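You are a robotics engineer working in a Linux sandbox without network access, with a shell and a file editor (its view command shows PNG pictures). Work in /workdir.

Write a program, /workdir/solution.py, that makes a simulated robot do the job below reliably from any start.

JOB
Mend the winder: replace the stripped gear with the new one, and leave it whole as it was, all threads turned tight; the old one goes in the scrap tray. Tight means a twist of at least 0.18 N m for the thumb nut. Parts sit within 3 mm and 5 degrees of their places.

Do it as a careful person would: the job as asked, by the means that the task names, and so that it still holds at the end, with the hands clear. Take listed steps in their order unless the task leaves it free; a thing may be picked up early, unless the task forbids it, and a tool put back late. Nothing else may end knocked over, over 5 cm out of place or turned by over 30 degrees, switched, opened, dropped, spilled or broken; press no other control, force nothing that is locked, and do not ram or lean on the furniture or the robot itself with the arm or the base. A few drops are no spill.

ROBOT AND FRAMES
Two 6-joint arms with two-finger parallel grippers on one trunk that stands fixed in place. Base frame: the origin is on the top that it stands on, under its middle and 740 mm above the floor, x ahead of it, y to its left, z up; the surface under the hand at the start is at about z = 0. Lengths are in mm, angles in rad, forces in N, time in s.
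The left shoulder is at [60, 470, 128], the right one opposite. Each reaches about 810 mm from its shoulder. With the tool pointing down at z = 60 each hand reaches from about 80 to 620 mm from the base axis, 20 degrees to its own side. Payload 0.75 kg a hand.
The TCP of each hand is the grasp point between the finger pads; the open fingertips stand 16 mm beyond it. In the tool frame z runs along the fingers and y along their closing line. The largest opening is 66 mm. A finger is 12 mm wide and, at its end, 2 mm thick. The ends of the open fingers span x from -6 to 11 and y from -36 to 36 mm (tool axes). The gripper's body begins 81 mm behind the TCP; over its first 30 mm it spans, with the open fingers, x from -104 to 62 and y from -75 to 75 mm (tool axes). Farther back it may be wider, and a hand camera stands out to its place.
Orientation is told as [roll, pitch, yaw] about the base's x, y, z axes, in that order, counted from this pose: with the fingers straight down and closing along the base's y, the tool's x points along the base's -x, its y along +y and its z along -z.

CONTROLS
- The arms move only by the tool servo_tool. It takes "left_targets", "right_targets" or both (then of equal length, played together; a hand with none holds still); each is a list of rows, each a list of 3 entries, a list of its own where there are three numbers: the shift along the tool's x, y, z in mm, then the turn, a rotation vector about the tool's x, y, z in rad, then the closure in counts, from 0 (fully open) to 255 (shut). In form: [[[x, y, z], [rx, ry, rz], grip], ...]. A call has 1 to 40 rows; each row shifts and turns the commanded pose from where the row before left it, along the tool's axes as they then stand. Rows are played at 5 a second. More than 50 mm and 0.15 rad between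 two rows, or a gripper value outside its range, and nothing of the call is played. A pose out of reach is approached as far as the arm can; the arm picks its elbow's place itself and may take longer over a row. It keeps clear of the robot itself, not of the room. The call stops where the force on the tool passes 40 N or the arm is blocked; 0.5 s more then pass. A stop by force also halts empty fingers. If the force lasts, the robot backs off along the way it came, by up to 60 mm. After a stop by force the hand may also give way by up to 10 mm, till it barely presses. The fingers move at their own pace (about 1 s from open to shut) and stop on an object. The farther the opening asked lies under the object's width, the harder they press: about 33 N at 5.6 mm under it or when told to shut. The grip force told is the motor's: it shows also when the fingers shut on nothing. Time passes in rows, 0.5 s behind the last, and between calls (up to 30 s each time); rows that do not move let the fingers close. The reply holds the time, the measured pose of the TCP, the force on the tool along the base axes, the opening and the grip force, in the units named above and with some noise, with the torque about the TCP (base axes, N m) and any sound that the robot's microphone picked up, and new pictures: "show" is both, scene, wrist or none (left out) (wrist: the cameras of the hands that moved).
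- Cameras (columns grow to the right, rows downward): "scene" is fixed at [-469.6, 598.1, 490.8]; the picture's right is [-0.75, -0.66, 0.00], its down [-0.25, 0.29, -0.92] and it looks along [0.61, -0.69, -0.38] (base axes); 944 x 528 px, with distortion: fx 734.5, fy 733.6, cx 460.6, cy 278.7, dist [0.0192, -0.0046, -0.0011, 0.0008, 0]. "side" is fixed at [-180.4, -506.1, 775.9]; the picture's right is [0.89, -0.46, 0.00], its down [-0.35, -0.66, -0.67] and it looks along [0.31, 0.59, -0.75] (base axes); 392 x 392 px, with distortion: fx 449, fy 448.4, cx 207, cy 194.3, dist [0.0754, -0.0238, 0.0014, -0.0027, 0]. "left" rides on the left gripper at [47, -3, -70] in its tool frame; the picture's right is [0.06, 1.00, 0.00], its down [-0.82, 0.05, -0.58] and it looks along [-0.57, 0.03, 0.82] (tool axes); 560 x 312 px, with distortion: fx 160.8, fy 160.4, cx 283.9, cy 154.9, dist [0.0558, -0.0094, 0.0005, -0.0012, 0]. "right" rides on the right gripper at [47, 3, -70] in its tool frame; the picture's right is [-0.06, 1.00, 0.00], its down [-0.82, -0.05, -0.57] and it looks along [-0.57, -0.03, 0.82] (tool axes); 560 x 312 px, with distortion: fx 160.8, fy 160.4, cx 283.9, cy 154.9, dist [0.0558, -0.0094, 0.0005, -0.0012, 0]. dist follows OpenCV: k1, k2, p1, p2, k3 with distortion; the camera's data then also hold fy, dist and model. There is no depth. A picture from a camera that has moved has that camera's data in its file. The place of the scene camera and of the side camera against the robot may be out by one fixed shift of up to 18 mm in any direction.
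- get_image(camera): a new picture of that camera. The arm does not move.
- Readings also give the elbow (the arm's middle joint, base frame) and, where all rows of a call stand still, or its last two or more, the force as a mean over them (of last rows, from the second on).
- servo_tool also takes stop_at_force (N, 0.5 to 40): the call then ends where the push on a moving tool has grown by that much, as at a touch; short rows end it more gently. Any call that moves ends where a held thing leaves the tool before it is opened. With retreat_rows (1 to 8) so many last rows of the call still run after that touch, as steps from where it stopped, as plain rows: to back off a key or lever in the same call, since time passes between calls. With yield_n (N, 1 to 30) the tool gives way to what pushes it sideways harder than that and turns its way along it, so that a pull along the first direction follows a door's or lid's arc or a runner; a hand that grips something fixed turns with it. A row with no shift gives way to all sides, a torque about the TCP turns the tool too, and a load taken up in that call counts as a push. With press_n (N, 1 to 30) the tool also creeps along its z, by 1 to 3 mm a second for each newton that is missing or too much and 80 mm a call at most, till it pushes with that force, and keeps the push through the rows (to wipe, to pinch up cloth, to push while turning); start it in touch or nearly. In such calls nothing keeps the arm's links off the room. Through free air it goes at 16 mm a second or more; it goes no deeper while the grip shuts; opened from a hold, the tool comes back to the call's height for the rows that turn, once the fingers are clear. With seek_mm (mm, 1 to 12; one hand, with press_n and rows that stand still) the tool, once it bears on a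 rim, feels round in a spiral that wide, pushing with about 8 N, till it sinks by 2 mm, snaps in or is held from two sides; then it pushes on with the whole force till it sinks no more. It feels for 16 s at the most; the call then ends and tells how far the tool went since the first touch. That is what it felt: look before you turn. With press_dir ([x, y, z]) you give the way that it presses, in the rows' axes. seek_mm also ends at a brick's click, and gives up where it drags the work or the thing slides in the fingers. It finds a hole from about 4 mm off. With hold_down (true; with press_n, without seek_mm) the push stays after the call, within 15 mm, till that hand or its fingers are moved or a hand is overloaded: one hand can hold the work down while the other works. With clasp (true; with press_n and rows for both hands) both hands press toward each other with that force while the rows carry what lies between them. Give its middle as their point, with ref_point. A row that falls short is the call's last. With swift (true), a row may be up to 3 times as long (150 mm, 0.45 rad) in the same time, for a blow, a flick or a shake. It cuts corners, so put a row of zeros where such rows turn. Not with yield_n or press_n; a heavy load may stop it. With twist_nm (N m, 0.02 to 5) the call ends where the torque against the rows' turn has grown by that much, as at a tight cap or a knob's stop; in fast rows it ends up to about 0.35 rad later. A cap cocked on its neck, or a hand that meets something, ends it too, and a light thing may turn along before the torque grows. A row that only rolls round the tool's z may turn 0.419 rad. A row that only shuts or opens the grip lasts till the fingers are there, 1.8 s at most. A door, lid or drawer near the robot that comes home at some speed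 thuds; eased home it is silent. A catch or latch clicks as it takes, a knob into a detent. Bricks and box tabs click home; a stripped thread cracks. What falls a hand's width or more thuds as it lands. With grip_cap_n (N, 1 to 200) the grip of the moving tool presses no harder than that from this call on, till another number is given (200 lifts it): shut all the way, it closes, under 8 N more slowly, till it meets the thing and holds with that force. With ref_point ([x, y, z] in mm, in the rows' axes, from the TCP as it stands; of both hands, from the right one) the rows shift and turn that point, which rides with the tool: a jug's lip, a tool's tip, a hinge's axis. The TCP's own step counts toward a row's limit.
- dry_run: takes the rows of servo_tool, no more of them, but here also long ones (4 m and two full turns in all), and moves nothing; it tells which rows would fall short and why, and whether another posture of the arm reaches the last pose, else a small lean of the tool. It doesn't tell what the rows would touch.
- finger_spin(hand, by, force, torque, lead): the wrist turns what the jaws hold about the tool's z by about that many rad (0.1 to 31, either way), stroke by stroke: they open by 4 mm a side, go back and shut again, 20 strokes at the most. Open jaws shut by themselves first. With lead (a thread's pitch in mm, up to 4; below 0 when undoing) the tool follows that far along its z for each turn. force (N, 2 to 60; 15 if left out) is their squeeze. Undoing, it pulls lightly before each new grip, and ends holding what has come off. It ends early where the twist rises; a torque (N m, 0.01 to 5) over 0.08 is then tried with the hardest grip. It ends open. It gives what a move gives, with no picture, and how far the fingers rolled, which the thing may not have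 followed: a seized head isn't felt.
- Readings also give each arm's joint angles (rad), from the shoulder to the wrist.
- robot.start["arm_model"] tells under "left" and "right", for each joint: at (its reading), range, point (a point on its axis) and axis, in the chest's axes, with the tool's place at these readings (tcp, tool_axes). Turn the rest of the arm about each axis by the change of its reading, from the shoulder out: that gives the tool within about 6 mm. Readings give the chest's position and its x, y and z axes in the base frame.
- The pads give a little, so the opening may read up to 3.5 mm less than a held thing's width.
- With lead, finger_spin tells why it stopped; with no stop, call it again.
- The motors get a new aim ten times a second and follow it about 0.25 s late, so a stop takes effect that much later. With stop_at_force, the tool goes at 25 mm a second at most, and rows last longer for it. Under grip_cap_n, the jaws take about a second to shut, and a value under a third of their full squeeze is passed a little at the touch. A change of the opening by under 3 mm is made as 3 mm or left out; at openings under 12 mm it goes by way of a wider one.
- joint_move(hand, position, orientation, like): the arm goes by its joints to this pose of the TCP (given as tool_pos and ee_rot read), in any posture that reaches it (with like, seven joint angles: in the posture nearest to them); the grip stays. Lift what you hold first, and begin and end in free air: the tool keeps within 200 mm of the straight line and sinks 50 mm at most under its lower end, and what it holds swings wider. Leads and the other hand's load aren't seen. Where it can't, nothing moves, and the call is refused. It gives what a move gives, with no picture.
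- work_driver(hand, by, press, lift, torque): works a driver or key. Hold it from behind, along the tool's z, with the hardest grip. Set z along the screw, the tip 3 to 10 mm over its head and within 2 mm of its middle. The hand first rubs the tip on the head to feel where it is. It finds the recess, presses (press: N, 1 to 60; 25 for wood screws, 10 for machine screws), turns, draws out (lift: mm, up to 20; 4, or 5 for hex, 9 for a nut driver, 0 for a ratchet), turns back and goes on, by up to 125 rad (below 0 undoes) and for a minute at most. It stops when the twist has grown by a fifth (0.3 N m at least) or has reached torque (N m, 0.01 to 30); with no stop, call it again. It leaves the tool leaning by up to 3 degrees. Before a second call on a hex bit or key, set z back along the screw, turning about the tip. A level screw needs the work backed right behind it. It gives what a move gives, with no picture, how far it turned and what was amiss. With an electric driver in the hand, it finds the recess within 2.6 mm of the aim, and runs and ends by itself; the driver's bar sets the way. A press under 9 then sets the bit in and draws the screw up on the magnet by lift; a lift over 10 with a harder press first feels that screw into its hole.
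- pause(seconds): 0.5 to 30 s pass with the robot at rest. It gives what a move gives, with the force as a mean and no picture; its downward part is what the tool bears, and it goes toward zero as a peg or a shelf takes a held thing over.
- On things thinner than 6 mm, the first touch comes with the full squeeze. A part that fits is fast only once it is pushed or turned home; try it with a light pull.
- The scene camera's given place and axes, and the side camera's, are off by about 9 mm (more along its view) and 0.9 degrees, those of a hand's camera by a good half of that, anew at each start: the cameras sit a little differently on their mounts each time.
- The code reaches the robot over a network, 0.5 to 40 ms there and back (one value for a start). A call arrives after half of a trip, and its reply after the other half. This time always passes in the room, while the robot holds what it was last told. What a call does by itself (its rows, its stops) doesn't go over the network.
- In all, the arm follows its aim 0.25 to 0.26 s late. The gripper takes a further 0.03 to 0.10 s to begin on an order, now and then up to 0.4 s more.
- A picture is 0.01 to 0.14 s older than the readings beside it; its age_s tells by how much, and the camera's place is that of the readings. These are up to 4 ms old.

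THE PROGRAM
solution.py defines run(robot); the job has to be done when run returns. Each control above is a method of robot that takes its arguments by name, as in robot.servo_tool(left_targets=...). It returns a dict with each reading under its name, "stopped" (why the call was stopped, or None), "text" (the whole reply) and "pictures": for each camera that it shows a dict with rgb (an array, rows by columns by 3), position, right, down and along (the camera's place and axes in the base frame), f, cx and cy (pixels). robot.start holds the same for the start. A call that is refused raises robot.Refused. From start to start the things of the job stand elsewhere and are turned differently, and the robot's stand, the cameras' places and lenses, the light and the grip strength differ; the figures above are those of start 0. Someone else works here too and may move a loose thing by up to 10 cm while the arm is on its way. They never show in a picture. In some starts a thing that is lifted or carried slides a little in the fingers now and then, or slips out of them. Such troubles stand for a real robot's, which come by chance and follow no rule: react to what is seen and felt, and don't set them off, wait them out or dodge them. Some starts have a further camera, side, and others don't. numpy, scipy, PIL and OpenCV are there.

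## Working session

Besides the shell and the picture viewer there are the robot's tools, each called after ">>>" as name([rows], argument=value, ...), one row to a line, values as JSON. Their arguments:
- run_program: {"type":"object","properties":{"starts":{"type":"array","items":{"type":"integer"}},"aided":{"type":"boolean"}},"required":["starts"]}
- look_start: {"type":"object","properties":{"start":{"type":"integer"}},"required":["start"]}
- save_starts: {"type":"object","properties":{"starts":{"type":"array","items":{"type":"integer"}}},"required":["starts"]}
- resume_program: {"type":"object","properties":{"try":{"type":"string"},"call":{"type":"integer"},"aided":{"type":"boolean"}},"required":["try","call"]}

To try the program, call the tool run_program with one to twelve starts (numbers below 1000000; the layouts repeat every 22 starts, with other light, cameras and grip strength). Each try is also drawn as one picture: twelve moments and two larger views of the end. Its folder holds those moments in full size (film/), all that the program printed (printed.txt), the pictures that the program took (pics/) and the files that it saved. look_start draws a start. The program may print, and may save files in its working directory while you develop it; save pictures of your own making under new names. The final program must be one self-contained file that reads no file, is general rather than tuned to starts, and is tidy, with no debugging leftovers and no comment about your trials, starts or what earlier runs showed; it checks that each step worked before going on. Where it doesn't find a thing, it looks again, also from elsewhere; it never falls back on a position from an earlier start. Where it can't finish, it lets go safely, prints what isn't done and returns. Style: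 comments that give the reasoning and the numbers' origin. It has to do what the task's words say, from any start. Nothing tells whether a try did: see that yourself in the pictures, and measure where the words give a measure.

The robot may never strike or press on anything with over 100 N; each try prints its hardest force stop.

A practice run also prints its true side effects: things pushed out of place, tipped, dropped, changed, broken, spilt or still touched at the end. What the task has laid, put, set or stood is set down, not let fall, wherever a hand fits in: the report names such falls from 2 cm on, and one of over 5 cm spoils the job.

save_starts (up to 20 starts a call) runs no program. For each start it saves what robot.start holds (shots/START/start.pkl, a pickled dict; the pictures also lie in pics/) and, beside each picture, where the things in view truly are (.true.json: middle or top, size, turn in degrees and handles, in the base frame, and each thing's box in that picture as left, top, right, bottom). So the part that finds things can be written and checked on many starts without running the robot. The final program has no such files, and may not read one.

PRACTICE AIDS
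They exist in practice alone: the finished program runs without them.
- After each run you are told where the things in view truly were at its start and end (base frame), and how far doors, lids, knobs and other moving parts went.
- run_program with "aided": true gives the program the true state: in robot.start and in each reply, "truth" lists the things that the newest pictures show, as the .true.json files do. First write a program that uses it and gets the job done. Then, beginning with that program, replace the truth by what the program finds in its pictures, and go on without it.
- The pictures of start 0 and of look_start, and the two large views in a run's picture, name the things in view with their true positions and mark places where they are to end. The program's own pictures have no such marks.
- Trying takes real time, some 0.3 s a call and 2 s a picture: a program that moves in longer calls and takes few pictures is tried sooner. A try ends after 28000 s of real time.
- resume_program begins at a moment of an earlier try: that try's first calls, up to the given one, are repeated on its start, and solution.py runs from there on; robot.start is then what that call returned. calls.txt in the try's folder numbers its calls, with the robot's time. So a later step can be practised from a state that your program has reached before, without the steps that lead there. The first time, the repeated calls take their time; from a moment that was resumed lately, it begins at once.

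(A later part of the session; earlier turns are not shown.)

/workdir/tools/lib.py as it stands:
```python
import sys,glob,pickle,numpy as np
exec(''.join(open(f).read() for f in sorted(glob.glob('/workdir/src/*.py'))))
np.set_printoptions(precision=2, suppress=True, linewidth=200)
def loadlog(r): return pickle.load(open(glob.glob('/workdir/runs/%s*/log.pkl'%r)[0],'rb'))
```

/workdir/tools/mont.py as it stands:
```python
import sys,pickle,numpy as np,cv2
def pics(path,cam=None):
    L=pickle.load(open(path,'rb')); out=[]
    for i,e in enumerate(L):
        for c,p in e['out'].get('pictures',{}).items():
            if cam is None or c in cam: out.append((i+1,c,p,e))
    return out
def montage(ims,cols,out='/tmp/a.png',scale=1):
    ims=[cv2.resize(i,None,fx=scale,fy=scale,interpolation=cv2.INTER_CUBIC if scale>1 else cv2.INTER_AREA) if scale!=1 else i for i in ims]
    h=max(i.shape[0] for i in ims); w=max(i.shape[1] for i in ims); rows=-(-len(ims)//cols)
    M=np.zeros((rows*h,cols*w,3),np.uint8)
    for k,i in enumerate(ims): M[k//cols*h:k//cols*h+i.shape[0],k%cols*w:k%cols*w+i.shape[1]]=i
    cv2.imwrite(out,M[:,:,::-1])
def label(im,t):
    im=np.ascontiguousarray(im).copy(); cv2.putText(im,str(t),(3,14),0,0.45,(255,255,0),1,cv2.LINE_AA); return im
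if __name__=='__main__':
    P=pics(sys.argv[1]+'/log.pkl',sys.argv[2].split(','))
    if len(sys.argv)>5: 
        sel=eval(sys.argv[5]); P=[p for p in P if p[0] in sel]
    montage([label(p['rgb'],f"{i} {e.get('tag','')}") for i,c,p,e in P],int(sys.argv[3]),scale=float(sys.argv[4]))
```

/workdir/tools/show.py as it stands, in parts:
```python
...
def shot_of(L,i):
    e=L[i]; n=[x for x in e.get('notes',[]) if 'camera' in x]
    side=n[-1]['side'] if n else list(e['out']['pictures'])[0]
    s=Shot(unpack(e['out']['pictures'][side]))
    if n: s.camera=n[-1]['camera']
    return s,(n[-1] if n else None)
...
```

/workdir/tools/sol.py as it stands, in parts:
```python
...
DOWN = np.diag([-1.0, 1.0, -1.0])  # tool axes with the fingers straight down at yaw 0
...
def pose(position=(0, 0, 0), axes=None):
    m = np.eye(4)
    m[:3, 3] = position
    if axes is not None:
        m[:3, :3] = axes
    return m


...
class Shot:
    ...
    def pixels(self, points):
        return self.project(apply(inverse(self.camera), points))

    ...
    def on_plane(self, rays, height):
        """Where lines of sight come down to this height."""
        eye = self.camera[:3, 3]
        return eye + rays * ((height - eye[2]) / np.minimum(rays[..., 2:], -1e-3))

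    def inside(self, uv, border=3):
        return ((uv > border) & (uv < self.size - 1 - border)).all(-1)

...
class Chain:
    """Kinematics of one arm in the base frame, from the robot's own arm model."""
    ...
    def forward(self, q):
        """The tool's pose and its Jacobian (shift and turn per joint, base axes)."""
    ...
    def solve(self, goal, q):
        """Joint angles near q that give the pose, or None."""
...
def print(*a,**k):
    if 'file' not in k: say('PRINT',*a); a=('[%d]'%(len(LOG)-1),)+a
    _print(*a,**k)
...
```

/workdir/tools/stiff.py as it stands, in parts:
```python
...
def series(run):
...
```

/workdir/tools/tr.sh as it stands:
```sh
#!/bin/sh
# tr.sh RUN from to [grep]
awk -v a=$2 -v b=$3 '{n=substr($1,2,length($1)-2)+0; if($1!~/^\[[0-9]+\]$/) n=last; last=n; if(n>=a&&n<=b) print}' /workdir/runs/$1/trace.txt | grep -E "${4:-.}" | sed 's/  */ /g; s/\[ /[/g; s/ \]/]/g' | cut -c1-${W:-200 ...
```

```bash
cd /workdir; for r in 018_start10 018_start5; do echo == $r; s=$(grep "===== fitting the new gear" runs/$r/trace.txt | sed 's/^\[\([0-9]*\)\].*/\1/'); e=$(grep "===== screwing" runs/$r/trace.txt | sed 's/^\[\([0-9]*\)\].*/\1/'); W=190 tools/tr.sh $r $s $e "move |grasp|settle|  >|roll|fingers|PRINT|====" | grep -E "load|  >| >|PRINT|====" | sed 's/miss \[[^]]*\] hand \[[^]]*\]//' ; done
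```

```text
== 018_start10
[118] ===== fitting the new gear t=281
[124] move 1  yaw 0.69 w 19.8 F [0.4 -1.6 -9.2] Tz -0.02 load [-152.8 98. 16.4]
[124] grasp new gear 0.91 in hand [2.8 -0. 27.9] lean [-0.3 0.2] w 19.8 load [-152.8 98.1 17.] yaw -5.0 tilt 0.3 | TRUE [-153. 99. 27.] yaw -167 tilt 0 z [16.0, 38.0]
[125] move 2  yaw 1.41 w 19.8 F [-5.5 11.4 -3.3] Tz 0.02 load [0.6 0.2 82.5]
[125] grasp new gear 0.83 in hand [2.6 0. 28.2] lean [-0.1 0.2] w 19.8 load [0.4 0.1 82.5] yaw 36.3 tilt 0.3 | TRUE [0. 0. 93.] yaw -126 tilt 0 z [83.0, 104.0]
[126] move 1  yaw 1.40 w 19.8 F [1.2 -0.6 4.7] Tz 0.02 load [-0.6 -0.3 71.6]
[126] grasp new gear 0.85 in hand [2.4 0. 28.4] lean [0.1 0.2] w 19.8 load [-0.4 -0.1 71.4] yaw 36.0 tilt 0.2 | TRUE [0. 0. 83.] yaw -126 tilt 0 z [72.0, 93.0]
[126] settle 0.7 hand [0.1 2.3 99.8] yaw 1.40 w 19.8 F [1.2 -0.6 4.7] Tz 0.02 load [-0.4 -0.1 71.4]
[127] move 1  yaw 1.40 w 19.8 F [0.2 -1.4 5.1] Tz -0.01 load [-0.7 0.2 62.5]
[128] move 1  yaw 1.40 w 19.8 F [0.1 -1.4 5.5] Tz -0.01 load [-0.5 -0.1 53.5]
[129] move 1  yaw 1.41 w 19.8 F [0.3 -1.5 5.7] Tz -0.01 load [-0. -0.3 44.7]
[130] move 1  yaw 1.41 w 19.8 F [1. -1. 6.] Tz 0.00 load [0.1 -0.5 35.3]
[131] move 1  yaw 1.41 w 19.8 F [1.6 -3.8 5.1] Tz -0.05 load [-0.3 -0.1 25.5]
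[132] move 1  yaw 1.41 w 19.8 F [1.7 -1.6 11.4] Tz -0.01 load [-0.5 -0.1 17.3]
[133] grasp new gear 0.79 in hand [2.4 -0.1 28.3] lean [0.4 0.2] w 19.8 load [0.1 0.4 17.6] yaw 36.4 tilt 0.5 | TRUE [0. 0. 29.] yaw -125 tilt 0 z [18.0, 40.0]
[137] ===== fitting the cover t=315
[140] PRINT While fitting the cover: the cover has moved.
[150] move 1  yaw 2.88 w 25.8 F [-0.4 -0.4 -9.4] Tz 0.01 load [-150.8 16.6 16.3]
[150] grasp cover 0.91 in hand [1.9 0.1 45.9] lean [-0.1 -0.3] w 25.8 load [-150.9 16.7 16.7] yaw 90.8 tilt 0.3 | TRUE [-166. 17. 37.] yaw 91 tilt 0 z [15.0, 58.0]
[152] move 3  yaw 1.29 w 25.8 F [-0.3 -1.4 5.5] Tz -0.01 load [-1.2 0.2 92.]
[152] grasp cover 0.87 in hand [1.8 0. 45.8] lean [-0.2 -0.1] w 25.8 load [-1.1 0.3 92.] yaw -0.3 tilt 0.3 | TRUE [-1. 16. 113.] yaw 0 tilt 0 z [91.0, 134.0]
[153] move 1  yaw 1.29 w 25.8 F [0. -0.2 3.3] Tz 0.00 load [-1.5 -0.4 57.2]
[153] grasp cover 0.94 in hand [1.8 0.2 46.] lean [-0.1 -0.2] w 25.8 load [-1.6 -0.3 57.] yaw -0.2 tilt 0.4 | TRUE [-1. 15. 78.] yaw 0 tilt 0 z [56.0, 99.0]
[157] settle 0.9 hand [0.1 1. 103.9] yaw 1.29 w 25.8 F [-2.2 5.8 -2.5] Tz 0.06 load [-0.2 -0. 57.9]
[158] move 1  yaw 1.29 w 25.8 F [-1. -2.5 5.] Tz -0.02 load [-0.4 0.2 46.5]
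[159] move 1  yaw 1.29 w 25.8 F [1. -2. 4.2] Tz 0.01 load [-0.2 0.2 37.7]
[160] move 1  yaw 1.29 w 25.8 F [0. -1.9 4.6] Tz 0.04 load [-0.1 -0.3 29.4]
[161] move 1  yaw 1.29 w 25.8 F [0.8 -1.6 4.9] Tz -0.02 load [-0.4 -0.2 20.]
[162] move 1  yaw 1.29 w 25.8 F [2.6 -2.7 14.8] Tz -0.04 load [0. -0.7 16.]
[163] grasp cover 0.76 in hand [1.9 0.1 45.7] lean [-0.3 -0.2] w 25.8 load [0.4 -0.4 17.1] yaw 0.3 tilt 0.1 | TRUE [0. 15. 37.] yaw 0 tilt 0 z [16.0, 59.0]
[167] ===== screwing the thumb nut tight t=388
== 018_start5
[132] ===== fitting the new gear t=310
[143] move 1  yaw -1.81 w 20.4 F [-0.3 -0.6 -8.6] Tz 0.00 load [-112.9 -137.9 9.8]
[143] grasp new gear 0.95 in hand [1.9 0. 28.6] lean [0.1 0.1] w 20.4 load [-113. -138.3 9.7] yaw 1.5 tilt 0.6 | TRUE [-112. -138. 21.] yaw 19 tilt 1 z [10.0, 32.0]
[144] move 3  yaw 1.30 w 20.4 F [0.1 -2.4 6.1] Tz -0.06 load [1.4 -1.5 86.8]
[144] grasp new gear 0.89 in hand [1.9 0. 28.4] lean [0.5 -0.] w 20.4 load [0.7 -1.6 87.4] yaw 179.7 tilt 0.1 | TRUE [1. -2. 98.] yaw -162 tilt 0 z [87.0, 109.0]
[145] move 1  yaw 1.32 w 20.4 F [0.8 -3. 6.2] Tz -0.03 load [0.7 -0.4 73.2]
[145] grasp new gear 0.87 in hand [1.9 0. 28.3] lean [0.5 -0.1] w 20.4 load [1. -0.4 73.3] yaw -179.7 tilt 0.3 | TRUE [1. 0. 84.] yaw -162 tilt 1 z [73.0, 95.0]
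[148] settle 0.7 hand [1.1 2.1 100.7] yaw 1.31 w 20.4 F [-1.4 1.3 -3.] Tz -0.01 load [0.4 -0. 72.4]
[149] move 1  yaw 1.31 w 20.4 F [2.4 -2.2 4.8] Tz 0.04 load [0.1 0.8 60.8]
[150] move 1  yaw 1.31 w 20.4 F [-0.1 -2.1 5.3] Tz 0.05 load [-0.1 0.3 53.1]
[151] move 1  yaw 1.31 w 20.4 F [-0.1 -2. 5.9] Tz 0.07 load [0. 0.1 43.4]
[152] move 1  yaw 1.31 w 20.4 F [0.6 -2.7 4.8] Tz 0.02 load [-0.1 -0.4 33.3]
[153] move 1  yaw 1.32 w 20.4 F [1.6 -2.5 6.4] Tz 0.00 load [0.4 0.4 26.3]
[154] move 1  yaw 1.31 w 20.4 F [0.8 -2.4 13.3] Tz 0.07 load [-0. -0.2 18.2]
[155] grasp new gear 0.81 in hand [2. 0. 28.1] lean [0.9 -0.1] w 20.4 load [0.1 -0.4 18.] yaw 179.4 tilt 0.3 | TRUE [0. 0. 29.] yaw -163 tilt 0 z [18.0, 40.0]
[159] ===== fitting the cover t=357
[161] PRINT While fitting the cover: the cover has moved.
[170] move 1  yaw 1.31 w 25.8 F [0.2 -0.5 -9.9] Tz -0.02 load [-136.6 68.9 15.7]
[170] grasp cover 0.95 in hand [1.7 -0.1 46.1] lean [-0.1 0.1] w 25.8 load [-136.4 69.2 15.6] yaw 0.8 tilt 0.2 | TRUE [-136. 85. 36.] yaw 1 tilt 0 z [15.0, 58.0]
[171] move 2  yaw 1.29 w 25.8 F [-6.1 13.1 -5.9] Tz 0.03 load [-0.2 0.1 91.5]
[171] grasp cover 0.93 in hand [1.6 -0. 46.4] lean [-0.1 -0.1] w 25.8 load [-0.2 0.2 91.1] yaw 0.0 tilt 0.2 | TRUE [0. 15. 112.] yaw 0 tilt 0 z [90.0, 133.0]
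[172] move 1  yaw 1.30 w 25.8 F [1.5 -1.6 5.3] Tz 0.05 load [0.3 0.6 55.2]
[172] grasp cover 0.95 in hand [1.6 -0. 46.3] lean [-0. -0.2] w 25.8 load [0.4 0.6 55.2] yaw 0.2 tilt 0.4 | TRUE [1. 16. 76.] yaw 0 tilt 0 z [54.0, 98.0]
[173] settle 1.0 hand [0.3 1.7 101.4] yaw 1.29 w 25.8 F [0.7 0.1 -7.2] Tz -0.03 load [-0.1 0.5 55.]
[174] move 1  yaw 1.29 w 25.8 F [2. -5.3 4.7] Tz 0.02 load [-0.6 0. 44.]
[175] move 1  yaw 1.29 w 25.8 F [1.2 -1.9 5.3] Tz 0.02 load [0. -0.7 37.2]
[176] move 1  yaw 1.29 w 25.8 F [1.1 -4.1 4.2] Tz 0.00 load [-0.8 -0.2 28.4]
[177] move 1  yaw 1.29 w 25.8 F [0.3 -2.4 5.] Tz 0.01 load [-0.1 -0.5 20.2]
[178] move 1  yaw 1.29 w 25.8 F [0.7 -0.8 9.9] Tz -0.01 load [-0.3 -0.7 16.8]
[179] grasp cover 0.76 in hand [1.4 0. 46.4] lean [0.4 -0.3] w 25.8 load [-0. -0.2 16.6] yaw 0.2 tilt 0.1 | TRUE [0. 15. 37.] yaw 0 tilt 0 z [16.0, 59.0]
[183] ===== screwing the thumb nut tight t=405
```

```bash
cd /workdir; W=200 tools/tr.sh 018_start0 137 196 "fix|move |grasp|settle| >|roll|fingers|PRINT|====|track" | sed 's/miss \[[^]]*\] hand \[[^]]*\]//' | cut -c1-190
```

```text
[137] move 1  yaw -0.00 w 37.7 F [-0.1 -3.9 -10.9] Tz 0.03
[137] fix l False 0.84/24 hand [-1.3 296.3 89.7] yaw -0.00 moved [0.1 -0. 0.] 0.0deg
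[137] track stripped gear True 1.00/47 [-5.5 291. 1.3] yaw -72.2 tilt 0.1 | TRUE [-6. 291. 15.] yaw -71 tilt 0 z [4.0, 26.0]
[137] ===== fitting the new gear t=312
[138] move 1  yaw -0.01 w 37.7 F [-9.2 -0.5 -10.3] Tz 0.03
[139] move 1  yaw 0.09 w 38.0 F [2.5 -10.7 -0.5] Tz 0.04
[139] fix r True 0.92/38 hand [-84.1 -241.2 84.6] yaw 0.09 moved [2.4 -0.6 -0.6] 0.3deg
[139] track new gear True 0.97/133 [-142.7 -232.5 -2.2] yaw -11.7 tilt 0.3 | TRUE [-141. -233. 11.] yaw 169 tilt 0 z [0.0, 22.0]
[140] move 1  yaw 0.06 w 38.0 F [4. -10. -0.2] Tz 0.04
[140] fix r False 0.00/0 hand [-139.5 -232.4 80.5] yaw 0.06 moved [0. 0. 0.] 0.0deg
[140] track new gear True 0.91/166 [-179.7 -224.3 -1.7] yaw -12.3 tilt 0.5 | TRUE [-173. -227. 11.] yaw 168 tilt 0 z [0.0, 22.0]
[141] move 1  yaw 0.05 w 38.0 F [4.4 -10. -2.4] Tz 0.08
[141] fix r False 0.00/0 hand [-178.3 -223.4 80.1] yaw 0.05 moved [0. 0. 0.] 0.0deg
[141] track new gear True 0.92/169 [-179.8 -223.5 -1.2] yaw -12.4 tilt 0.5 | TRUE [-173. -227. 11.] yaw 168 tilt 0 z [0.0, 22.0]
[142] move 1  yaw 0.04 w 38.0 F [-2.1 1.2 6.4] Tz 0.00
[142] fix r False 0.00/0 hand [-177.7 -224.9 45.] yaw 0.04 moved [0. 0. 0.] 0.0deg
[142] track new gear True 0.82/158 [-179.6 -223.2 -1.3] yaw -12.4 tilt 0.4 | TRUE [-173. -227. 11.] yaw 168 tilt 0 z [0.0, 22.0]
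[143] settle 0.6 hand [-176.6 -222.7 44.7] yaw 0.04 w 38.0 F [-1.1 0.5 -1.7] Tz 0.05
[144] move 1  yaw 0.04 w 38.0 F [0.3 2.4 6.3] Tz -0.04
[144] fix r False 0.00/0 hand [-176.2 -223.7 27.2] yaw 0.04 moved [0. 0. 0.] 0.0deg
[144] track new gear True 0.84/140 [-178.8 -223. -1.6] yaw -12.4 tilt 0.3 | TRUE [-173. -227. 11.] yaw 168 tilt 0 z [0.0, 22.0]
[146] settle 0.3 hand [-176.6 -223. 27.] yaw 0.05 w 38.0 F [2.4 -4.4 0.1] Tz 0.03
[147] fingers 0 gf 32.8 hand [-177.3 -222.3 27.] yaw 0.04 w 20.0 F [1. -0.3 -0.8] Tz -0.03
[148] move 1  yaw 0.04 w 20.0 F [-0.1 0.2 -10.6] Tz -0.01 load [-180. -221.4 16.8]
[148] fix r False 0.00/0 hand [-178.5 -221.5 45.4] yaw 0.04 moved [0. 0. 0.] 0.0deg
[148] grasp new gear 0.88 in hand [1.2 -0.3 28.9] lean [-0.1 0.4] w 20.0 load [-179.8 -221.6 16.5] yaw -12.6 tilt 0.3 | TRUE [-174. -226. 30.] yaw 168 tilt 0 z [19.0, 41.0]
[149] move 2  yaw 1.52 w 20.0 F [-2.2 -18.6 -2.9] Tz 0.01 load [0.2 -1.4 83.1]
[149] fix r True 0.71/136 hand [-1.2 -1.6 112.3] yaw 1.52 moved [-1.3 -1.5 0.2] 0.2deg
[149] grasp new gear 0.92 in hand [1.1 -0.3 29.] lean [0.2 0.5] w 20.0 load [-1.1 -2.8 83.3] yaw 72.3 tilt 0.1 | TRUE [-1. -1. 94.] yaw -108 tilt 0 z [83.0, 105.0]
[150] move 1  yaw 1.52 w 20.0 F [0.5 3.2 5.7] Tz -0.01 load [-1.6 -0.9 68.9]
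[150] fix r True 0.77/138 hand [-1.5 0.4 97.8] yaw 1.52 moved [0. 0. -0.1] 0.1deg
[150] grasp new gear 0.90 in hand [1.1 -0.3 28.8] lean [0.4 0.5] w 20.0 load [-1.6 -0.9 68.9] yaw 72.1 tilt 0.1 | TRUE [-1. 1. 79.] yaw -108 tilt 0 z [68.0, 90.0]
[154] settle 0.9 hand [0.1 1.4 101.1] yaw 1.52 w 20.0 F [1. 5.8 -0.5] Tz 0.01 load [0.2 0.5 72.2]
[155] move 1  yaw 1.52 w 20.0 F [0.7 4.3 13.8] Tz -0.02 load [0.4 1. 67.9]
[156] > the right tool went since the first touch: [-0.4, -3.0, -9.3]
[156] > stopped in row 3 (right hand): it sank and bears again, or is held from two sides; the commanded pose is now the measured one
[157] move 1  yaw 1.52 w 19.3 F [-2.8 -26.4 -1.1] Tz 0.02 load [-0.1 -0.9 62.7]
[158] > the right tool went since the first touch: [0.5, -0.4, -5.1]
[158] > stopped in row 3 (right hand): it sank and bears again, or is held from two sides; the commanded pose is now the measured one
[159] move 1  yaw 1.51 w 19.3 F [-2.6 -25.5 -1.3] Tz 0.01 load [0.3 -0.5 54.8]
[160] > the right tool went since the first touch: [-0.2, -0.3, -20.2]
[160] > stopped in row 3 (right hand): it sank and bears again, or is held from two sides; the commanded pose is now the measured one
[161] move 1  yaw 1.51 w 19.3 F [2. 11.4 -0.7] Tz 0.01 load [-0.1 -1.1 28.4]
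[162] move 1  yaw 1.52 w 19.3 F [0.7 -1.4 6.3] Tz -0.02 load [0.2 -1. 24.6]
[163] > the right tool went since the first touch: [-0.4, -0.5, -0.5]
[164] fix r True 0.63/166 hand [-0.6 0.5 45.5] yaw 1.50 moved [-0.4 0.8 -0.6] 0.1deg
[164] grasp new gear 0.74 in hand [1.9 -0.2 27.7] lean [-1.1 0.4] w 19.3 load [-0.1 -0.6 17.8] yaw 63.3 tilt 1.5 | TRUE [0. 0. 29.] yaw -116 tilt 1 z [18.0, 40.0]
[165] roll 0.15 True hand [-0.8 0.5 45.5] yaw 1.64 w 19.3 F [5.8 -28.8 16.9] Tz -0.05 load [-0.1 -0.5 17.7]
[167] fingers 38 gf 2.4 hand [-10.6 7.2 45.6] yaw 1.63 w 39.1 F [4.6 -0.4 1.8] Tz 0.05
[168] move 1  yaw 1.61 w 39.8 F [11. 3.2 -13.1] Tz 0.22
[168] fix r True 0.75/184 hand [-13.2 3.2 89.1] yaw 1.61 moved [-0.2 0.1 0.3] 0.1deg
[168] track new gear False 0.35/135 [0.1 -0.1 16.] yaw 63.2 tilt 0.2 | TRUE [-1. 0. 67.] yaw -66 tilt 6 z [53.0, 80.0]
[168] track new gear True 0.79/151 [-0.3 -0.2 54.9] yaw 60.4 tilt 3.4 | TRUE [-1. 0. 67.] yaw -66 tilt 6 z [53.0, 80.0]
[169] PRINT While fitting the new gear: the new gear does not sit right.
[170] fingers 52 gf 0.0 hand [-13. 2.1 85.8] yaw 1.61 w 51.5 F [-0.9 0.5 4.4] Tz 0.01
[171] move 1  yaw 1.61 w 51.5 F [-0.1 -1. -8.2] Tz 0.02
[173] fix r True 0.86/176 hand [-13. 3.4 140.9] yaw 1.61 moved [0.4 -0.1 0.4] 0.1deg
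[174] move 1  yaw -0.01 w 51.5 F [-9.5 1. -10.8] Tz -0.05
[175] move 1  yaw 0.01 w 37.7 F [-2.4 17.9 -5.5] Tz -0.06
[175] fix l True 0.87/215 hand [-2.8 -1.5 137.5] yaw 0.01 moved [0.2 -0.4 0.1] 0.1deg
[175] track new gear False 0.30/169 [0. -0. 53.9] yaw 65.5 tilt 0.1 | TRUE [0. 0. 29.] yaw -70 tilt 0 z [18.0, 40.0]
[175] track new gear True 0.93/149 [-0.2 -0. 19.1] yaw 56.1 tilt 0.3 | TRUE [0. 0. 29.] yaw -70 tilt 0 z [18.0, 40.0]
[176] move 1  yaw 1.50 w 37.7 F [2.8 -20.3 1.1] Tz -0.05
[176] fix l True 0.84/150 hand [-0.7 0.7 96.5] yaw 1.50 moved [-0.5 -0.3 0.2] 0.1deg
[176] track new gear True 0.91/140 [0.1 -0.2 18.7] yaw 56.1 tilt 0.3 | TRUE [0. 0. 29.] yaw -70 tilt 0 z [18.0, 40.0]
[177] move 1  yaw 1.50 w 37.7 F [0. -2.5 6.1] Tz 0.02
[177] fix l True 0.85/146 hand [-0. 0.5 65.6] yaw 1.50 moved [-0.4 -0.2 -0.1] 0.1deg
[177] track new gear True 0.87/122 [0.1 -0.2 18.5] yaw 56.1 tilt 0.4 | TRUE [0. 0. 29.] yaw -70 tilt 0 z [18.0, 40.0]
[177] settle 0.6 hand [-0. 0.5 65.6] yaw 1.50 w 37.7 F [0. -2.5 6.1] Tz 0.02
[178] move 1  yaw 1.50 w 37.7 F [-0.4 -2.7 4.9] Tz -0.08
[178] fix l True 0.79/142 hand [0.1 1.9 48.2] yaw 1.50 moved [0. 0.1 -0.2] 0.1deg
[178] track new gear True 0.90/110 [0.1 -0.1 18.2] yaw 56.1 tilt 0.5 | TRUE [0. 0. 29.] yaw -70 tilt 0 z [18.0, 40.0]
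[179] settle 0.9 hand [0. 2.4 46.1] yaw 1.50 w 37.7 F [-1.6 8.5 2.6] Tz -0.07
[180] fingers 0 gf 32.9 hand [-0.1 1.2 46.] yaw 1.50 w 19.3 F [0. 1.5 6.5] Tz -0.03
[181] move 1  yaw 1.50 w 19.3 F [1.2 -0.4 -8.4] Tz -0.03 load [-0.8 -0.7 80.5]
[181] fix l True 0.75/100 hand [-0.2 0.3 108.4] yaw 1.50 moved [0.4 0. 0.1] 0.1deg
[181] grasp new gear 0.83 in hand [1.2 0.1 28.] lean [0.3 -0.3] w 19.3 load [-0.4 -0.6 80.4] yaw 55.9 tilt 0.8 | TRUE [0. 0. 91.] yaw -70 tilt 0 z [80.0, 102.0]
[182] move 1  yaw 1.47 w 19.3 F [3.3 -16.8 -0.1] Tz 0.06 load [-0.9 -0.2 81.6]
[182] fix l True 0.70/101 hand [-0.7 0.8 109.6] yaw 1.47 moved [0. -0. 0.1] 0.0deg
[182] grasp new gear 0.86 in hand [1.2 0.1 28.1] lean [0.1 -0.2] w 19.3 load [-0.9 -0.2 81.5] yaw 54.2 tilt 0.5 | TRUE [-1. 0. 92.] yaw -72 tilt 0 z [81.0, 103.0]
[183] move 1  yaw 1.47 w 19.3 F [0.4 -6.3 4.3] Tz -0.01 load [0.3 -2.2 76.6]
[183] fix l True 0.82/105 hand [0.5 -0.6 104.5] yaw 1.47 moved [0.1 0.1 -0.1] 0.0deg
[183] grasp new gear 0.81 in hand [1.1 0.1 28.1] lean [0.1 -0.2] w 19.3 load [0.3 -2.1 76.4] yaw 53.8 tilt 0.5 | TRUE [0. -2. 87.] yaw -72 tilt 1 z [76.0, 98.0]
[184] settle 0.8 hand [0.5 0.9 99.] yaw 1.47 w 19.3 F [-1.6 10.1 -1.6] Tz 0.04 load [0.3 0.1 71.]
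[185] move 1  yaw 1.47 w 19.3 F [2.1 -11.2 2.6] Tz 0.03 load [-0.1 0.5 61.3]
[186] move 1  yaw 1.47 w 19.3 F [0. -3.2 6.4] Tz 0.01 load [0.1 0.1 52.9]
[187] move 1  yaw 1.47 w 19.3 F [0.7 -2.2 5.2] Tz -0.03 load [0.1 0.1 44.9]
[188] move 1  yaw 1.47 w 19.3 F [0. -4.5 6.2] Tz 0.00 load [0.5 0.2 35.9]
[189] move 1  yaw 1.47 w 19.3 F [0.3 -1.5 5.2] Tz -0.01 load [0.5 0.1 25.8]
[190] move 1  yaw 1.48 w 19.3 F [1.5 -2.4 11.1] Tz -0.02 load [0.5 0.3 17.9]
[191] fix l True 0.76/134 hand [0. 1.9 45.9] yaw 1.48 moved [-0.6 0.3 -0.] 0.0deg
[191] grasp new gear 0.81 in hand [1.3 0. 27.6] lean [0.7 -0.1] w 19.3 load [-0. 0.4 18.4] yaw 54.2 tilt 0.3 | TRUE [0. 0. 29.] yaw -72 tilt 0 z [18.0, 40.0]
[193] fingers 38 gf 0.0 hand [-0.2 1.8 45.9] yaw 1.48 w 38.4 F [1. -4.7 0.1] Tz -0.03
[194] move 1  yaw 1.48 w 38.4 F [0.2 0.3 -8.2] Tz -0.02
[194] fix l True 0.81/153 hand [-0.1 0.6 100.3] yaw 1.48 moved [0.5 -0. 0.2] 0.1deg
[194] track new gear True 0.92/142 [-0.2 -0.3 18.9] yaw 54.1 tilt 0.4 | TRUE [0. 0. 29.] yaw -72 tilt 0 z [18.0, 40.0]
[195] ===== fitting the cover t=442
```

```bash
cd /workdir; grep -h "mount" runs/018_*/trace.txt; W=200 tools/tr.sh 018_start0 0 12 "fix"; cd tools; python3 show.py 018_start0 "[150,183]" 1 2 40,0,520,230 g
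```

```text
[0] mount [ 50.01  -4.38 -72.16] 1.00
[0] mount [ 58.74   2.69 -76.54] 0.98
[437]   > stopped in row 20 (left hand): the torque grew by the amount asked; the commanded pose is now the measured one
[491] cpu {'align': 7.7, 'find_mount': 0.1, '__init__': 0.1, 'choose_route': 9.2, 'move': 3.5, 'find': 3.8, 'fix': 5.5, 'align_thing': 4.1, 'track': 2.0, 'choose_viewpoint': 0.2, 'attempt': 47.4, 'choose_grip': 8.8, 'settle': 0.5, 'move_fingers': 0.2, 'check_grasp': 2.2, 'choose_spot': 8.4, 'roll_range': 3.0, 'roll': 0.8, 'choose_turn': 0.8}
[0] mount [ 49.78  -4.57 -71.85] 0.98
[0] mount [ 49.4    4.52 -64.92] 1.00
[235]   > stopped in row 4 (left hand): the torque grew by the amount asked; the commanded pose is now the measured one
[410] cpu {'align': 10.6, 'find_mount': 0.1, '__init__': 0.1, 'choose_route': 11.2, 'move': 3.5, 'find': 3.2, 'fix': 5.1, 'align_thing': 7.5, 'track': 1.4, 'choose_viewpoint': 0.3, 'attempt': 59.5, 'choose_grip': 8.9, 'settle': 0.5, 'move_fingers': 0.1, 'check_grasp': 6.1, 'choose_spot': 11.8, 'roll_range': 2.3, 'roll': 0.3, 'choose_turn': 0.6, 'press': 0.0}
[0] mount [ 45.71  -2.72 -69.12] 0.93
[0] mount [ 43.17   4.38 -65.36] 1.00
[156] cpu {'align': 2.6, 'find_mount': 0.2, '__init__': 0.2, 'choose_route': 6.5, 'move': 1.5, 'find': 1.3, 'fix': 2.7, 'align_thing': 1.1, 'track': 0.4, 'choose_viewpoint': 0.1, 'attempt': 27.9, 'choose_grip': 7.4, 'settle': 0.2, 'move_fingers': 0.1, 'check_grasp': 0.7, 'choose_spot': 9.0, 'roll_range': 1.1, 'roll': 0.1, 'choose_turn': 0.4}
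[0] mount [ 53.75  -8.44 -70.8 ] 0.97
[0] mount [ 38.39   2.36 -67.4 ] 0.93
[258]   > stopped in row 11 (left hand): the torque grew by the amount asked; the commanded pose is now the measured one
[390] cpu {'align': 9.2, 'find_mount': 0.2, '__init__': 0.2, 'choose_route': 8.8, 'move': 3.3, 'find': 3.1, 'fix': 4.8, 'align_thing': 6.1, 'track': 1.4, 'choose_viewpoint': 0.4, 'attempt': 47.9, 'choose_grip': 8.1, 'settle': 0.4, 'move_fingers': 0.1, 'check_grasp': 4.8, 'choose_spot': 15.2, 'roll_range': 2.3, 'roll': 0.3, 'choose_turn': 0.6, 'press': 0.1}
[4] fix l True 0.79/665 hand [21.8 98. 322.1] yaw -0.06 moved [-2.8 10.3 4.] 1.7deg
[5] fix l True 0.79/748 hand [-58.2 5.8 277.6] yaw -0.06 moved [4.2 -5.1 0.4] 0.1deg
[6] fix l True 0.71/772 hand [-19.1 6.5 240.7] yaw -0.06 moved [-0.2 -0.3 -0.1] 0.1deg
[7] fix l True 0.73/698 hand [-12.7 -4. 197.7] yaw 0.74 moved [-0.9 0.1 0.] 0.3deg
[8] fix l True 0.76/673 hand [-12.1 18.5 194.2] yaw -0.85 moved [-0.6 -0.8 -0.5] 0.1deg
[10] fix r True 0.78/784 hand [-13.2 9.3 250.] yaw 0.06 moved [9. 0.8 5.4] 5.1deg
[11] fix r True 0.76/674 hand [-11.4 -3.2 190.] yaw 0.79 moved [-1.8 0.9 0.1] 0.3deg
[12] fix r True 0.80/688 hand [-13.2 18.2 198.3] yaw -0.80 moved [-1.4 -0.1 -0.4] 0.2deg
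```

View /tmp/a.png

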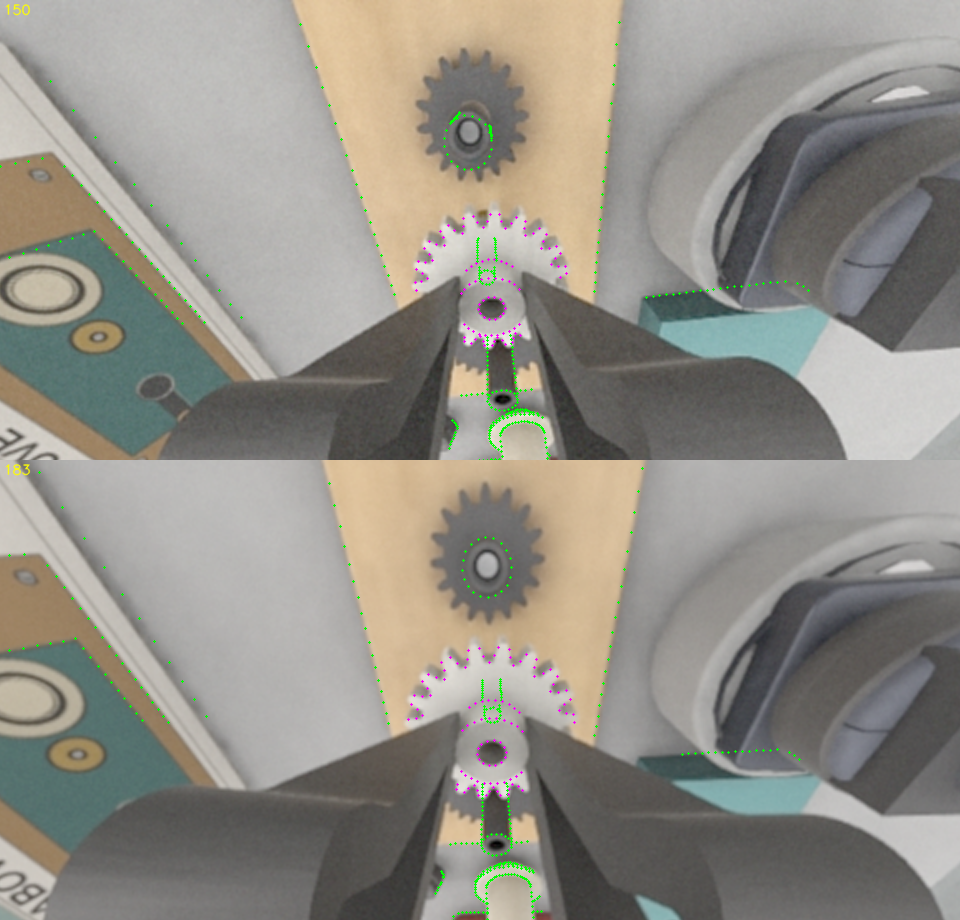

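```bash
cd /workdir/tools; cat fitm.py; cat > t.py <<'E'
from show import *
ims=[]
for run,calls in (('018_start0',[150,176,183,191,194]),('018_start10',[104,126,133,136,152]),('018_start5',[120,145,155,158,166])):
    L=loadlog(run)
    for i in calls:
        if not L[i]['out'].get('pictures'): continue
        s,n=shot_of(L,i)
        for p in((0,-45,70),(0,60,76)):
            u=s.pixels(np.array(p,float))
            if not s.inside(u,16): continue
            c=cv2.getRectSubPix(s.image,(50,50),tuple(map(float,u))); c=255*(c/255)**.6
            ims.append(label(cv2.resize(c.astype(np.uint8),None,fx=4,fy=4,interpolation=cv2.INTER_CUBIC),'%s %d'%(run[-2:],i)))
montage(ims,6)
E
python3 t.py
```

```text
from show import *
def views(name,runs,upto,dmax):
    V=[]
    for run in runs:
        L=loadlog(run)
        for i,e in enumerate(L[:upto]):
            n=[x for x in e.get('notes',[]) if 'camera' in x]
            if not n or name not in n[-1]['marks']: continue
            s,n=shot_of(L,i); P=n['poses'][name]
            if np.linalg.norm(apply(P,(0,20,20))-s.camera[:3,3])<dmax and s.inside(s.pixels(apply(P,(0,20,20))),10): V.append((s,P,[(finger_solids(n['width']),n['hand'])]))
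    return V
def resid(solids,V,reach):
    out=[]
    for s,P,bl in V:
        p,t,w=outline(s,[(solids,P)],bl)
        if len(p)<3: continue
        uv,ac=s.normals(inverse(s.camera),p,t); o,st=s.find_edges(uv,ac,reach); out.append((o,st,w))
    return [np.concatenate(x) for x in zip(*out)]
def fit(make,x,V,free=None):
    x=np.array(x,float)
    def sc(x,sig):
        o,st,w=resid(make(x),V,4 if sig>1 else 2); return (w*np.clip((st-4)/20,0,1)*np.exp(-.5*(o/sig)**2)).sum()/w.sum()
    for sig,step in((2,1),(1.2,.5),(.7,.3),(.6,.15)):
        b=sc(x,sig)
        for it in range(4):
            ch=False
            for k in range(len(x)):
                for d in(step,-step):
                    y=x.copy(); y[k]+=d; v=sc(y,sig)
                    if v>b: b,x,ch=v,y,True; break
            if not ch: break
        print(sig,round(b,3),x,flush=True)
    return x
if __name__=='__main__':
    V=views('crank',['018_start5','018_start10','018_start0','018_start13'],60,160); print(len(V))
    def make(x):
        y,r0,r1,r2,r3,z1,z2,z3,hr,hz,aw,a0,a1,ae=x
        return [Round(hr,(0,hz)),Box((-aw,aw),(0,ae),(a0,a1)),Round((r0,r1),(a1,z1),at=(0,y),rims=(True,False)),Round((r1,r2),(z1,z2),at=(0,y)),Round((r2,r3),(z2,z3),at=(0,y),rims=(False,True))]
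    fit(make,[42,6,8,9,6,21,42,47.5,11.9,19.3,7,11,16.2,50],V)
```

View /tmp/a.png

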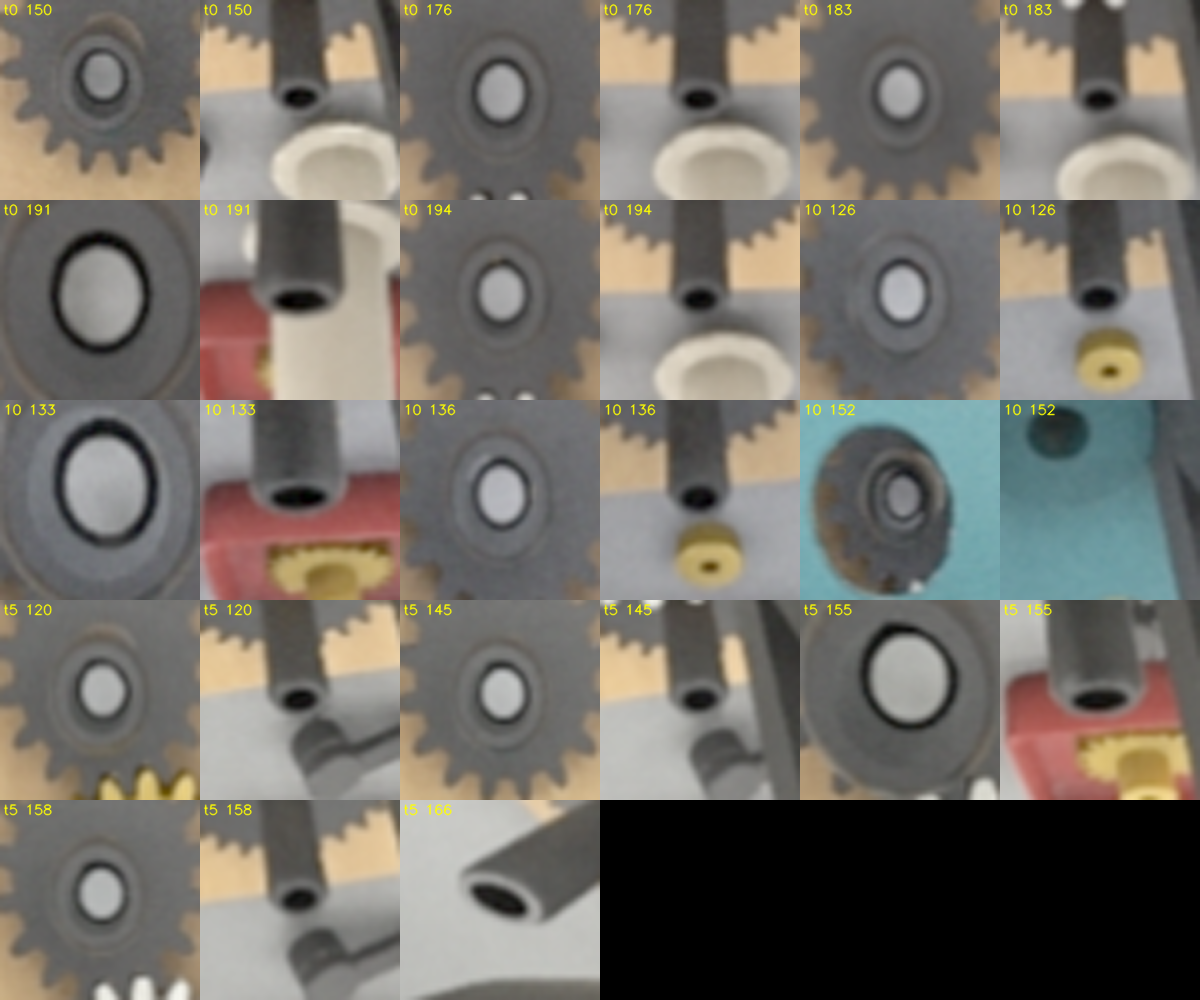

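```bash
cd /workdir/tools; cat > t.py <<'E'
from stiff import *
np.set_printoptions(precision=1)
run='018_start0'
L=loadlog(run); ch=Chain(L[0]['out'],'right')
S={x['i']:x for x in series(run) if x['side']=='right'}
q0=None
for i in range(148,169):
    o=L[i]['out']
    if 'right_tool_pos' not in o: continue
    m=pose(o['right_tool_pos'],Rotation.from_euler('xyz',o['right_ee_rot']).as_matrix()@DOWN); q=ch.solve(m,np.array(o['right_joint angles'])[Chain.JOINTS])
    if q0 is None: q0=q
    J=ch.forward(q)[1].copy(); J[:3]/=1000; W=np.r_[o['right_ft_force'],o['right_ft_torque']]; W[3:]+=np.cross(-m[:3,2]*.2,W[:3])
    print(i,'dq',(q-q0)*1000,'e',S[i]['e']*1000 if i in S else '-','tau',(J.T@W)[1:5],m[:3,3],o['t']); q0=q
print(q,J[:3,1:3]); print(L[156]['out']['text'][-500:])
E
python3 t.py; tail -1 ../runs/018_start0/trace.txt
cat > t2.py <<'E'
from fitm import *
V=[]
for run,calls in (('018_start0',[176,177,178,181,182,183,191,194]),('018_start10',[104,105,106,125,126,133,136]),('018_start5',[120,121,122,144,145,155,158])):
    L=loadlog(run)
    for i in calls:
        if L[i]['out'].get('pictures'):
            s,n=shot_of(L,i)
            if n: V.append((run,i,s))
for run,i,s in V:
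    u=s.pixels(np.array([0,-45,66.])); 
    if not s.inside(u,16): continue
    # bright blob
    x0,y0=int(u[0])-20,int(u[1])-20; c=s.image[y0:y0+41,x0:x0+41].mean(2); big=cv2.resize(c,None,fx=5,fy=5,interpolation=cv2.INTER_CUBIC)
    hi=c[18:23,18:23].mean(); lo=np.percentile(c[10:31,10:31],3); m=(big>(hi+lo)/2).astype(np.uint8); n,lab=cv2.connectedComponents(m); k=lab[102,102]
    if not k: continue
    cs=cv2.findContours((lab==k).astype(np.uint8),0,1)[0][0][:,0].astype(float); uv=(cs+.5)/5-.5+[x0,y0]
    flat=cv2.undistortPoints(((uv-s.centre)/s.focal).reshape(-1,1,2),np.eye(3),s.dist)[:,0]; rays=np.c_[flat,np.ones(len(flat))]@s.camera[:3,:3].T
    r=[]
    for z in(70,64,58):
        p=s.on_plane(rays,z)[:,:2]; A=np.c_[2*p,np.ones(len(p))]; c_=np.linalg.lstsq(A,(p**2).sum(1),rcond=None)[0]; r.append(np.r_[c_[:2],np.sqrt(c_[2]+c_[:2]@c_[:2])])
    print(run,i,s.camera[:3,3].round(),*r)
E
python3 t2.py
```

```text
148 dq [0. 0. 0. 0. 0. 0.] e [ -4.9 -22.7 -15.5   9.7   6.1 -11.1] tau [ 2.4  2.   0.  -0.4] [ -42.  -219.1   43.7] 335.0
149 dq [ -545.8   555.7 -1024.3     6.9   493.3 -2027.7] e [ -0.9   1.  -21.2   4.3   7.   -0.4] tau [-2.3  1.7 -0.1 -0.3] [132.1   7.  107.3] 340.4
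150 dq [ -0.5  19.   18.3   4.8 -35.8  -0.6] e [ -2.8   3.1 -10.4   7.    2.2   0.3] tau [-1.8 -1.5 -0.1  0.4] [131.6   8.8  92.8] 342.0
151 dq [-1.5  2.2 -2.3 -1.9 -2.1  1.1] e [  1.4 -37.9 -11.   -1.3  -3.3   2. ] tau [ 3.  -0.3  0.1  0.3] [132.8   9.6  92.4] 343.0
152 dq [-0.2 -2.   2.2 -0.4  4.7 -0.3] e [  0.2 -38.7 -15.5   4.7   5.9  -0.6] tau [ 3.5  1.1  0.  -0.4] [132.8   8.1  92.7] 343.9
153 dq [-0.5 -5.4 -1.9  0.6 -9.8 -1.4] e [  0.5 -37.  -11.4   3.6   0.8   0.6] tau [ 3.7 -0.8  0.1  0.3] [133.3  10.7  95.9] 344.9
154 dq [ 0.  -2.4  2.9 -0.1  0.5  0. ] e [ -0.1 -15.4 -16.2   4.3  13.8  -0.9] tau [ 0.9 -0.6 -0.1 -0.3] [133.2   9.9  96.2] 345.8
155 dq [-0.2  7.   3.2 -0.3 -8.2  1.1] e [ 0.6 12.4 -3.2  3.9 -1.5  1. ] tau [-5.4 -3.8  0.1  0.6] [133.4  10.4  91.9] 347.5
156 dq [  0.7  -5.7  41.7  -2.  -41.2   2.6] e - tau [-0.  -0.2 -0.1  0.2] [132.9   7.2  82.6] 353.1
157 dq [ -1.6   6.2 -24.4   4.6  26.6  -0.7] e [  1.4  20.5 -20.    4.7  -1.1  -3.7] tau [-3.9  2.3 -0.2 -0.2] [133.    8.5  86.6] 354.6
158 dq [ -6.1   3.   31.2  13.6 -45.2  -9.4] e - tau [ 0.4  0.2 -0.1 -0.1] [133.3   8.4  76.2] 360.0
159 dq [  5.6   6.3 -19.3 -13.8  24.   10.5] e [  3.7  20.5 -16.2  -1.7  -5.   -2.5] tau [-3.6  2.2  0.1 -0.4] [133.3   8.9  78.7] 361.8
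160 dq [  3.4  39.2   5.1  -8.1 -17.9   2.5] e - tau [ 1.8  0.2 -0.1  0.1] [133.1   8.7  58.3] 368.3
161 dq [ -2.9  -3.2  27.    8.5 -38.2  -2.7] e [ -0.4 -13.8  -3.5   4.7  -9.4  -5.5] tau [ 2.2 -0.6 -0.1  0.4] [132.8   8.4  52.2] 370.1
162 dq [ -0.7   0.6  12.6   0.5 -19.3  -6.4] e [  2.1  17.2  -2.1  -2.3 -16.7   0.6] tau [-2.7 -1.1 -0.1  0.5] [133.    8.3  48.4] 372.0
163 dq [ 10.9 -16.7  54.8 -26.2 -76.7  42.6] e - tau [-11.   -0.8   0.2  -0.3] [132.2   8.   41.6] 390.1
165 dq [  -0.1    1.    -1.4    1.6    0.9 -144. ] e - tau [-11.4  -1.6  -0.1  -0.3] [132.    8.2  41.5] 390.9
166 dq [  8.2 -16.5  29.8 -20.9 -39.2  36.1] e - tau [-5.7 -2.9  0.2  0.9] [131.5   8.1  41.6] 391.7
167 dq [ 18.4  -1.4   2.5   8.8 -29.5   7.4] e - tau [-0.5 -0.2 -0.1  0.3] [121.5  14.6  42. ] 392.6
168 dq [ 15.9 -86.9  -7.9 -31.6  61.9  40. ] e - tau [ 6.1  2.8 -0.3 -0.5] [119.4  10.9  85.6] 394.5
[ 1.5  0.4  1.5 -0.1  1.1 -0.1] [[-0.  -0. ]
 [-0.  -0.3]
 [-0.5 -0.3]]
gripper_width: 19.3
right_grasp_force: 33.0
right_joint angles: [1.431, 0.473, 0.0, 1.389, -0.031, 1.251, -0.086]
right_elbow: [86.0, -282.1, 368.1]
right joints allow a turn about the tool's z of: [3.142, -2.967]
the right tool went since the first touch: [-0.4, -3.0, -9.3]
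chest position: [0.4, -0.0, 127.9]
chest axes: [[1.0, 0.0, 0.0], [0.0, 1.0, 0.0], [0.0, 0.0, 1.0]]
stopped in row 3 (right hand): it sank and bears again, or is held from two sides; the commanded pose is now the measured one
[491] band [[[0.001, 0.002], [-0.018, -0.0], [-0.007, 0.006], [-0.001, 0.002], [-0.007, -0.001], [0.003, 0.006]], [[0.003, 0.004], [-0.025, 0.004], [-0.015, 0.002], [-0.0, 0.001], [-0.003, 0.004], [0.004, 0.004]]]
018_start0 176 [ -1. -50. 168.] [ -0.2  -45.71   2.66] [ -0.16 -45.43   2.83] [ -0.13 -45.15   2.99]
018_start0 177 [  0. -50. 137.] [ -0.03 -45.94   2.59] [ -0.06 -45.56   2.82] [ -0.08 -45.17   3.05]
018_start0 178 [  1. -49. 120.] [  0.03 -45.73   2.47] [ -0.05 -45.39   2.76] [ -0.12 -45.06   3.06]
018_start0 181 [  1. -50. 180.] [ -0.11 -45.95   2.66] [ -0.16 -45.7    2.81] [ -0.2  -45.46   2.95]
018_start0 182 [ -1. -50. 181.] [ -0.25 -46.01   2.67] [ -0.19 -45.8    2.82] [ -0.13 -45.59   2.96]
018_start0 183 [ -1. -50. 177.] [ -0.17 -45.82   2.73] [ -0.14 -45.58   2.88] [ -0.12 -45.34   3.03]
018_start0 191 [ -1. -48. 118.] [ -0.1  -45.16   2.43] [ -0.03 -44.84   2.73] [  0.04 -44.53   3.03]
018_start0 194 [ -1. -49. 173.] [ -0.26 -45.6    2.69] [ -0.23 -45.39   2.85] [ -0.2  -45.18   3.  ]
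018_start10 105 [ -8. -47. 174.] [ -0.69 -45.68   2.63] [ -0.26 -45.61   2.79] [  0.18 -45.54   2.94]
018_start10 106 [ -8. -47. 135.] [ -0.96 -45.86   2.53] [ -0.36 -45.72   2.76] [  0.25 -45.57   2.99]
018_start10 125 [ -2. -48. 182.] [ -0.14 -45.61   2.63] [ -0.01 -45.49   2.77] [  0.11 -45.37   2.91]
018_start10 126 [ -4. -48. 172.] [ -0.44 -45.56   2.66] [ -0.24 -45.43   2.82] [ -0.05 -45.3    2.97]
018_start10 133 [ -3. -47. 118.] [ -0.44 -45.58   2.41] [ -0.11 -45.39   2.71] [  0.22 -45.2    3.02]
018_start10 136 [ -4. -47. 168.] [ -0.29 -45.41   2.63] [ -0.08 -45.33   2.8 ] [  0.12 -45.26   2.96]
018_start5 120 [ -5. -54. 169.] [ -0.6  -45.89   2.65] [ -0.36 -45.42   2.81] [ -0.11 -44.96   2.97]
018_start5 121 [ -5. -54. 134.] [ -0.81 -46.28   2.54] [ -0.4  -45.54   2.78] [  0.02 -44.79   3.02]
018_start5 122 [ -6. -53. 116.] [ -0.93 -46.4    2.4 ] [ -0.33 -45.49   2.72] [  0.27 -44.59   3.03]
018_start5 144 [ -5. -53. 187.] [ -0.54 -45.68   2.67] [ -0.32 -45.3    2.81] [ -0.1  -44.91   2.94]
018_start5 145 [ -4. -51. 173.] [ -0.55 -45.61   2.68] [ -0.36 -45.28   2.84] [ -0.18 -44.95   2.99]
018_start5 155 [ -5. -52. 118.] [ -0.91 -46.03   2.44] [ -0.42 -45.33   2.74] [  0.06 -44.63   3.05]
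018_start5 158 [ -3. -52. 173.] [ -0.35 -45.59   2.67] [ -0.21 -45.24   2.82] [ -0.07 -44.89   2.98]
```

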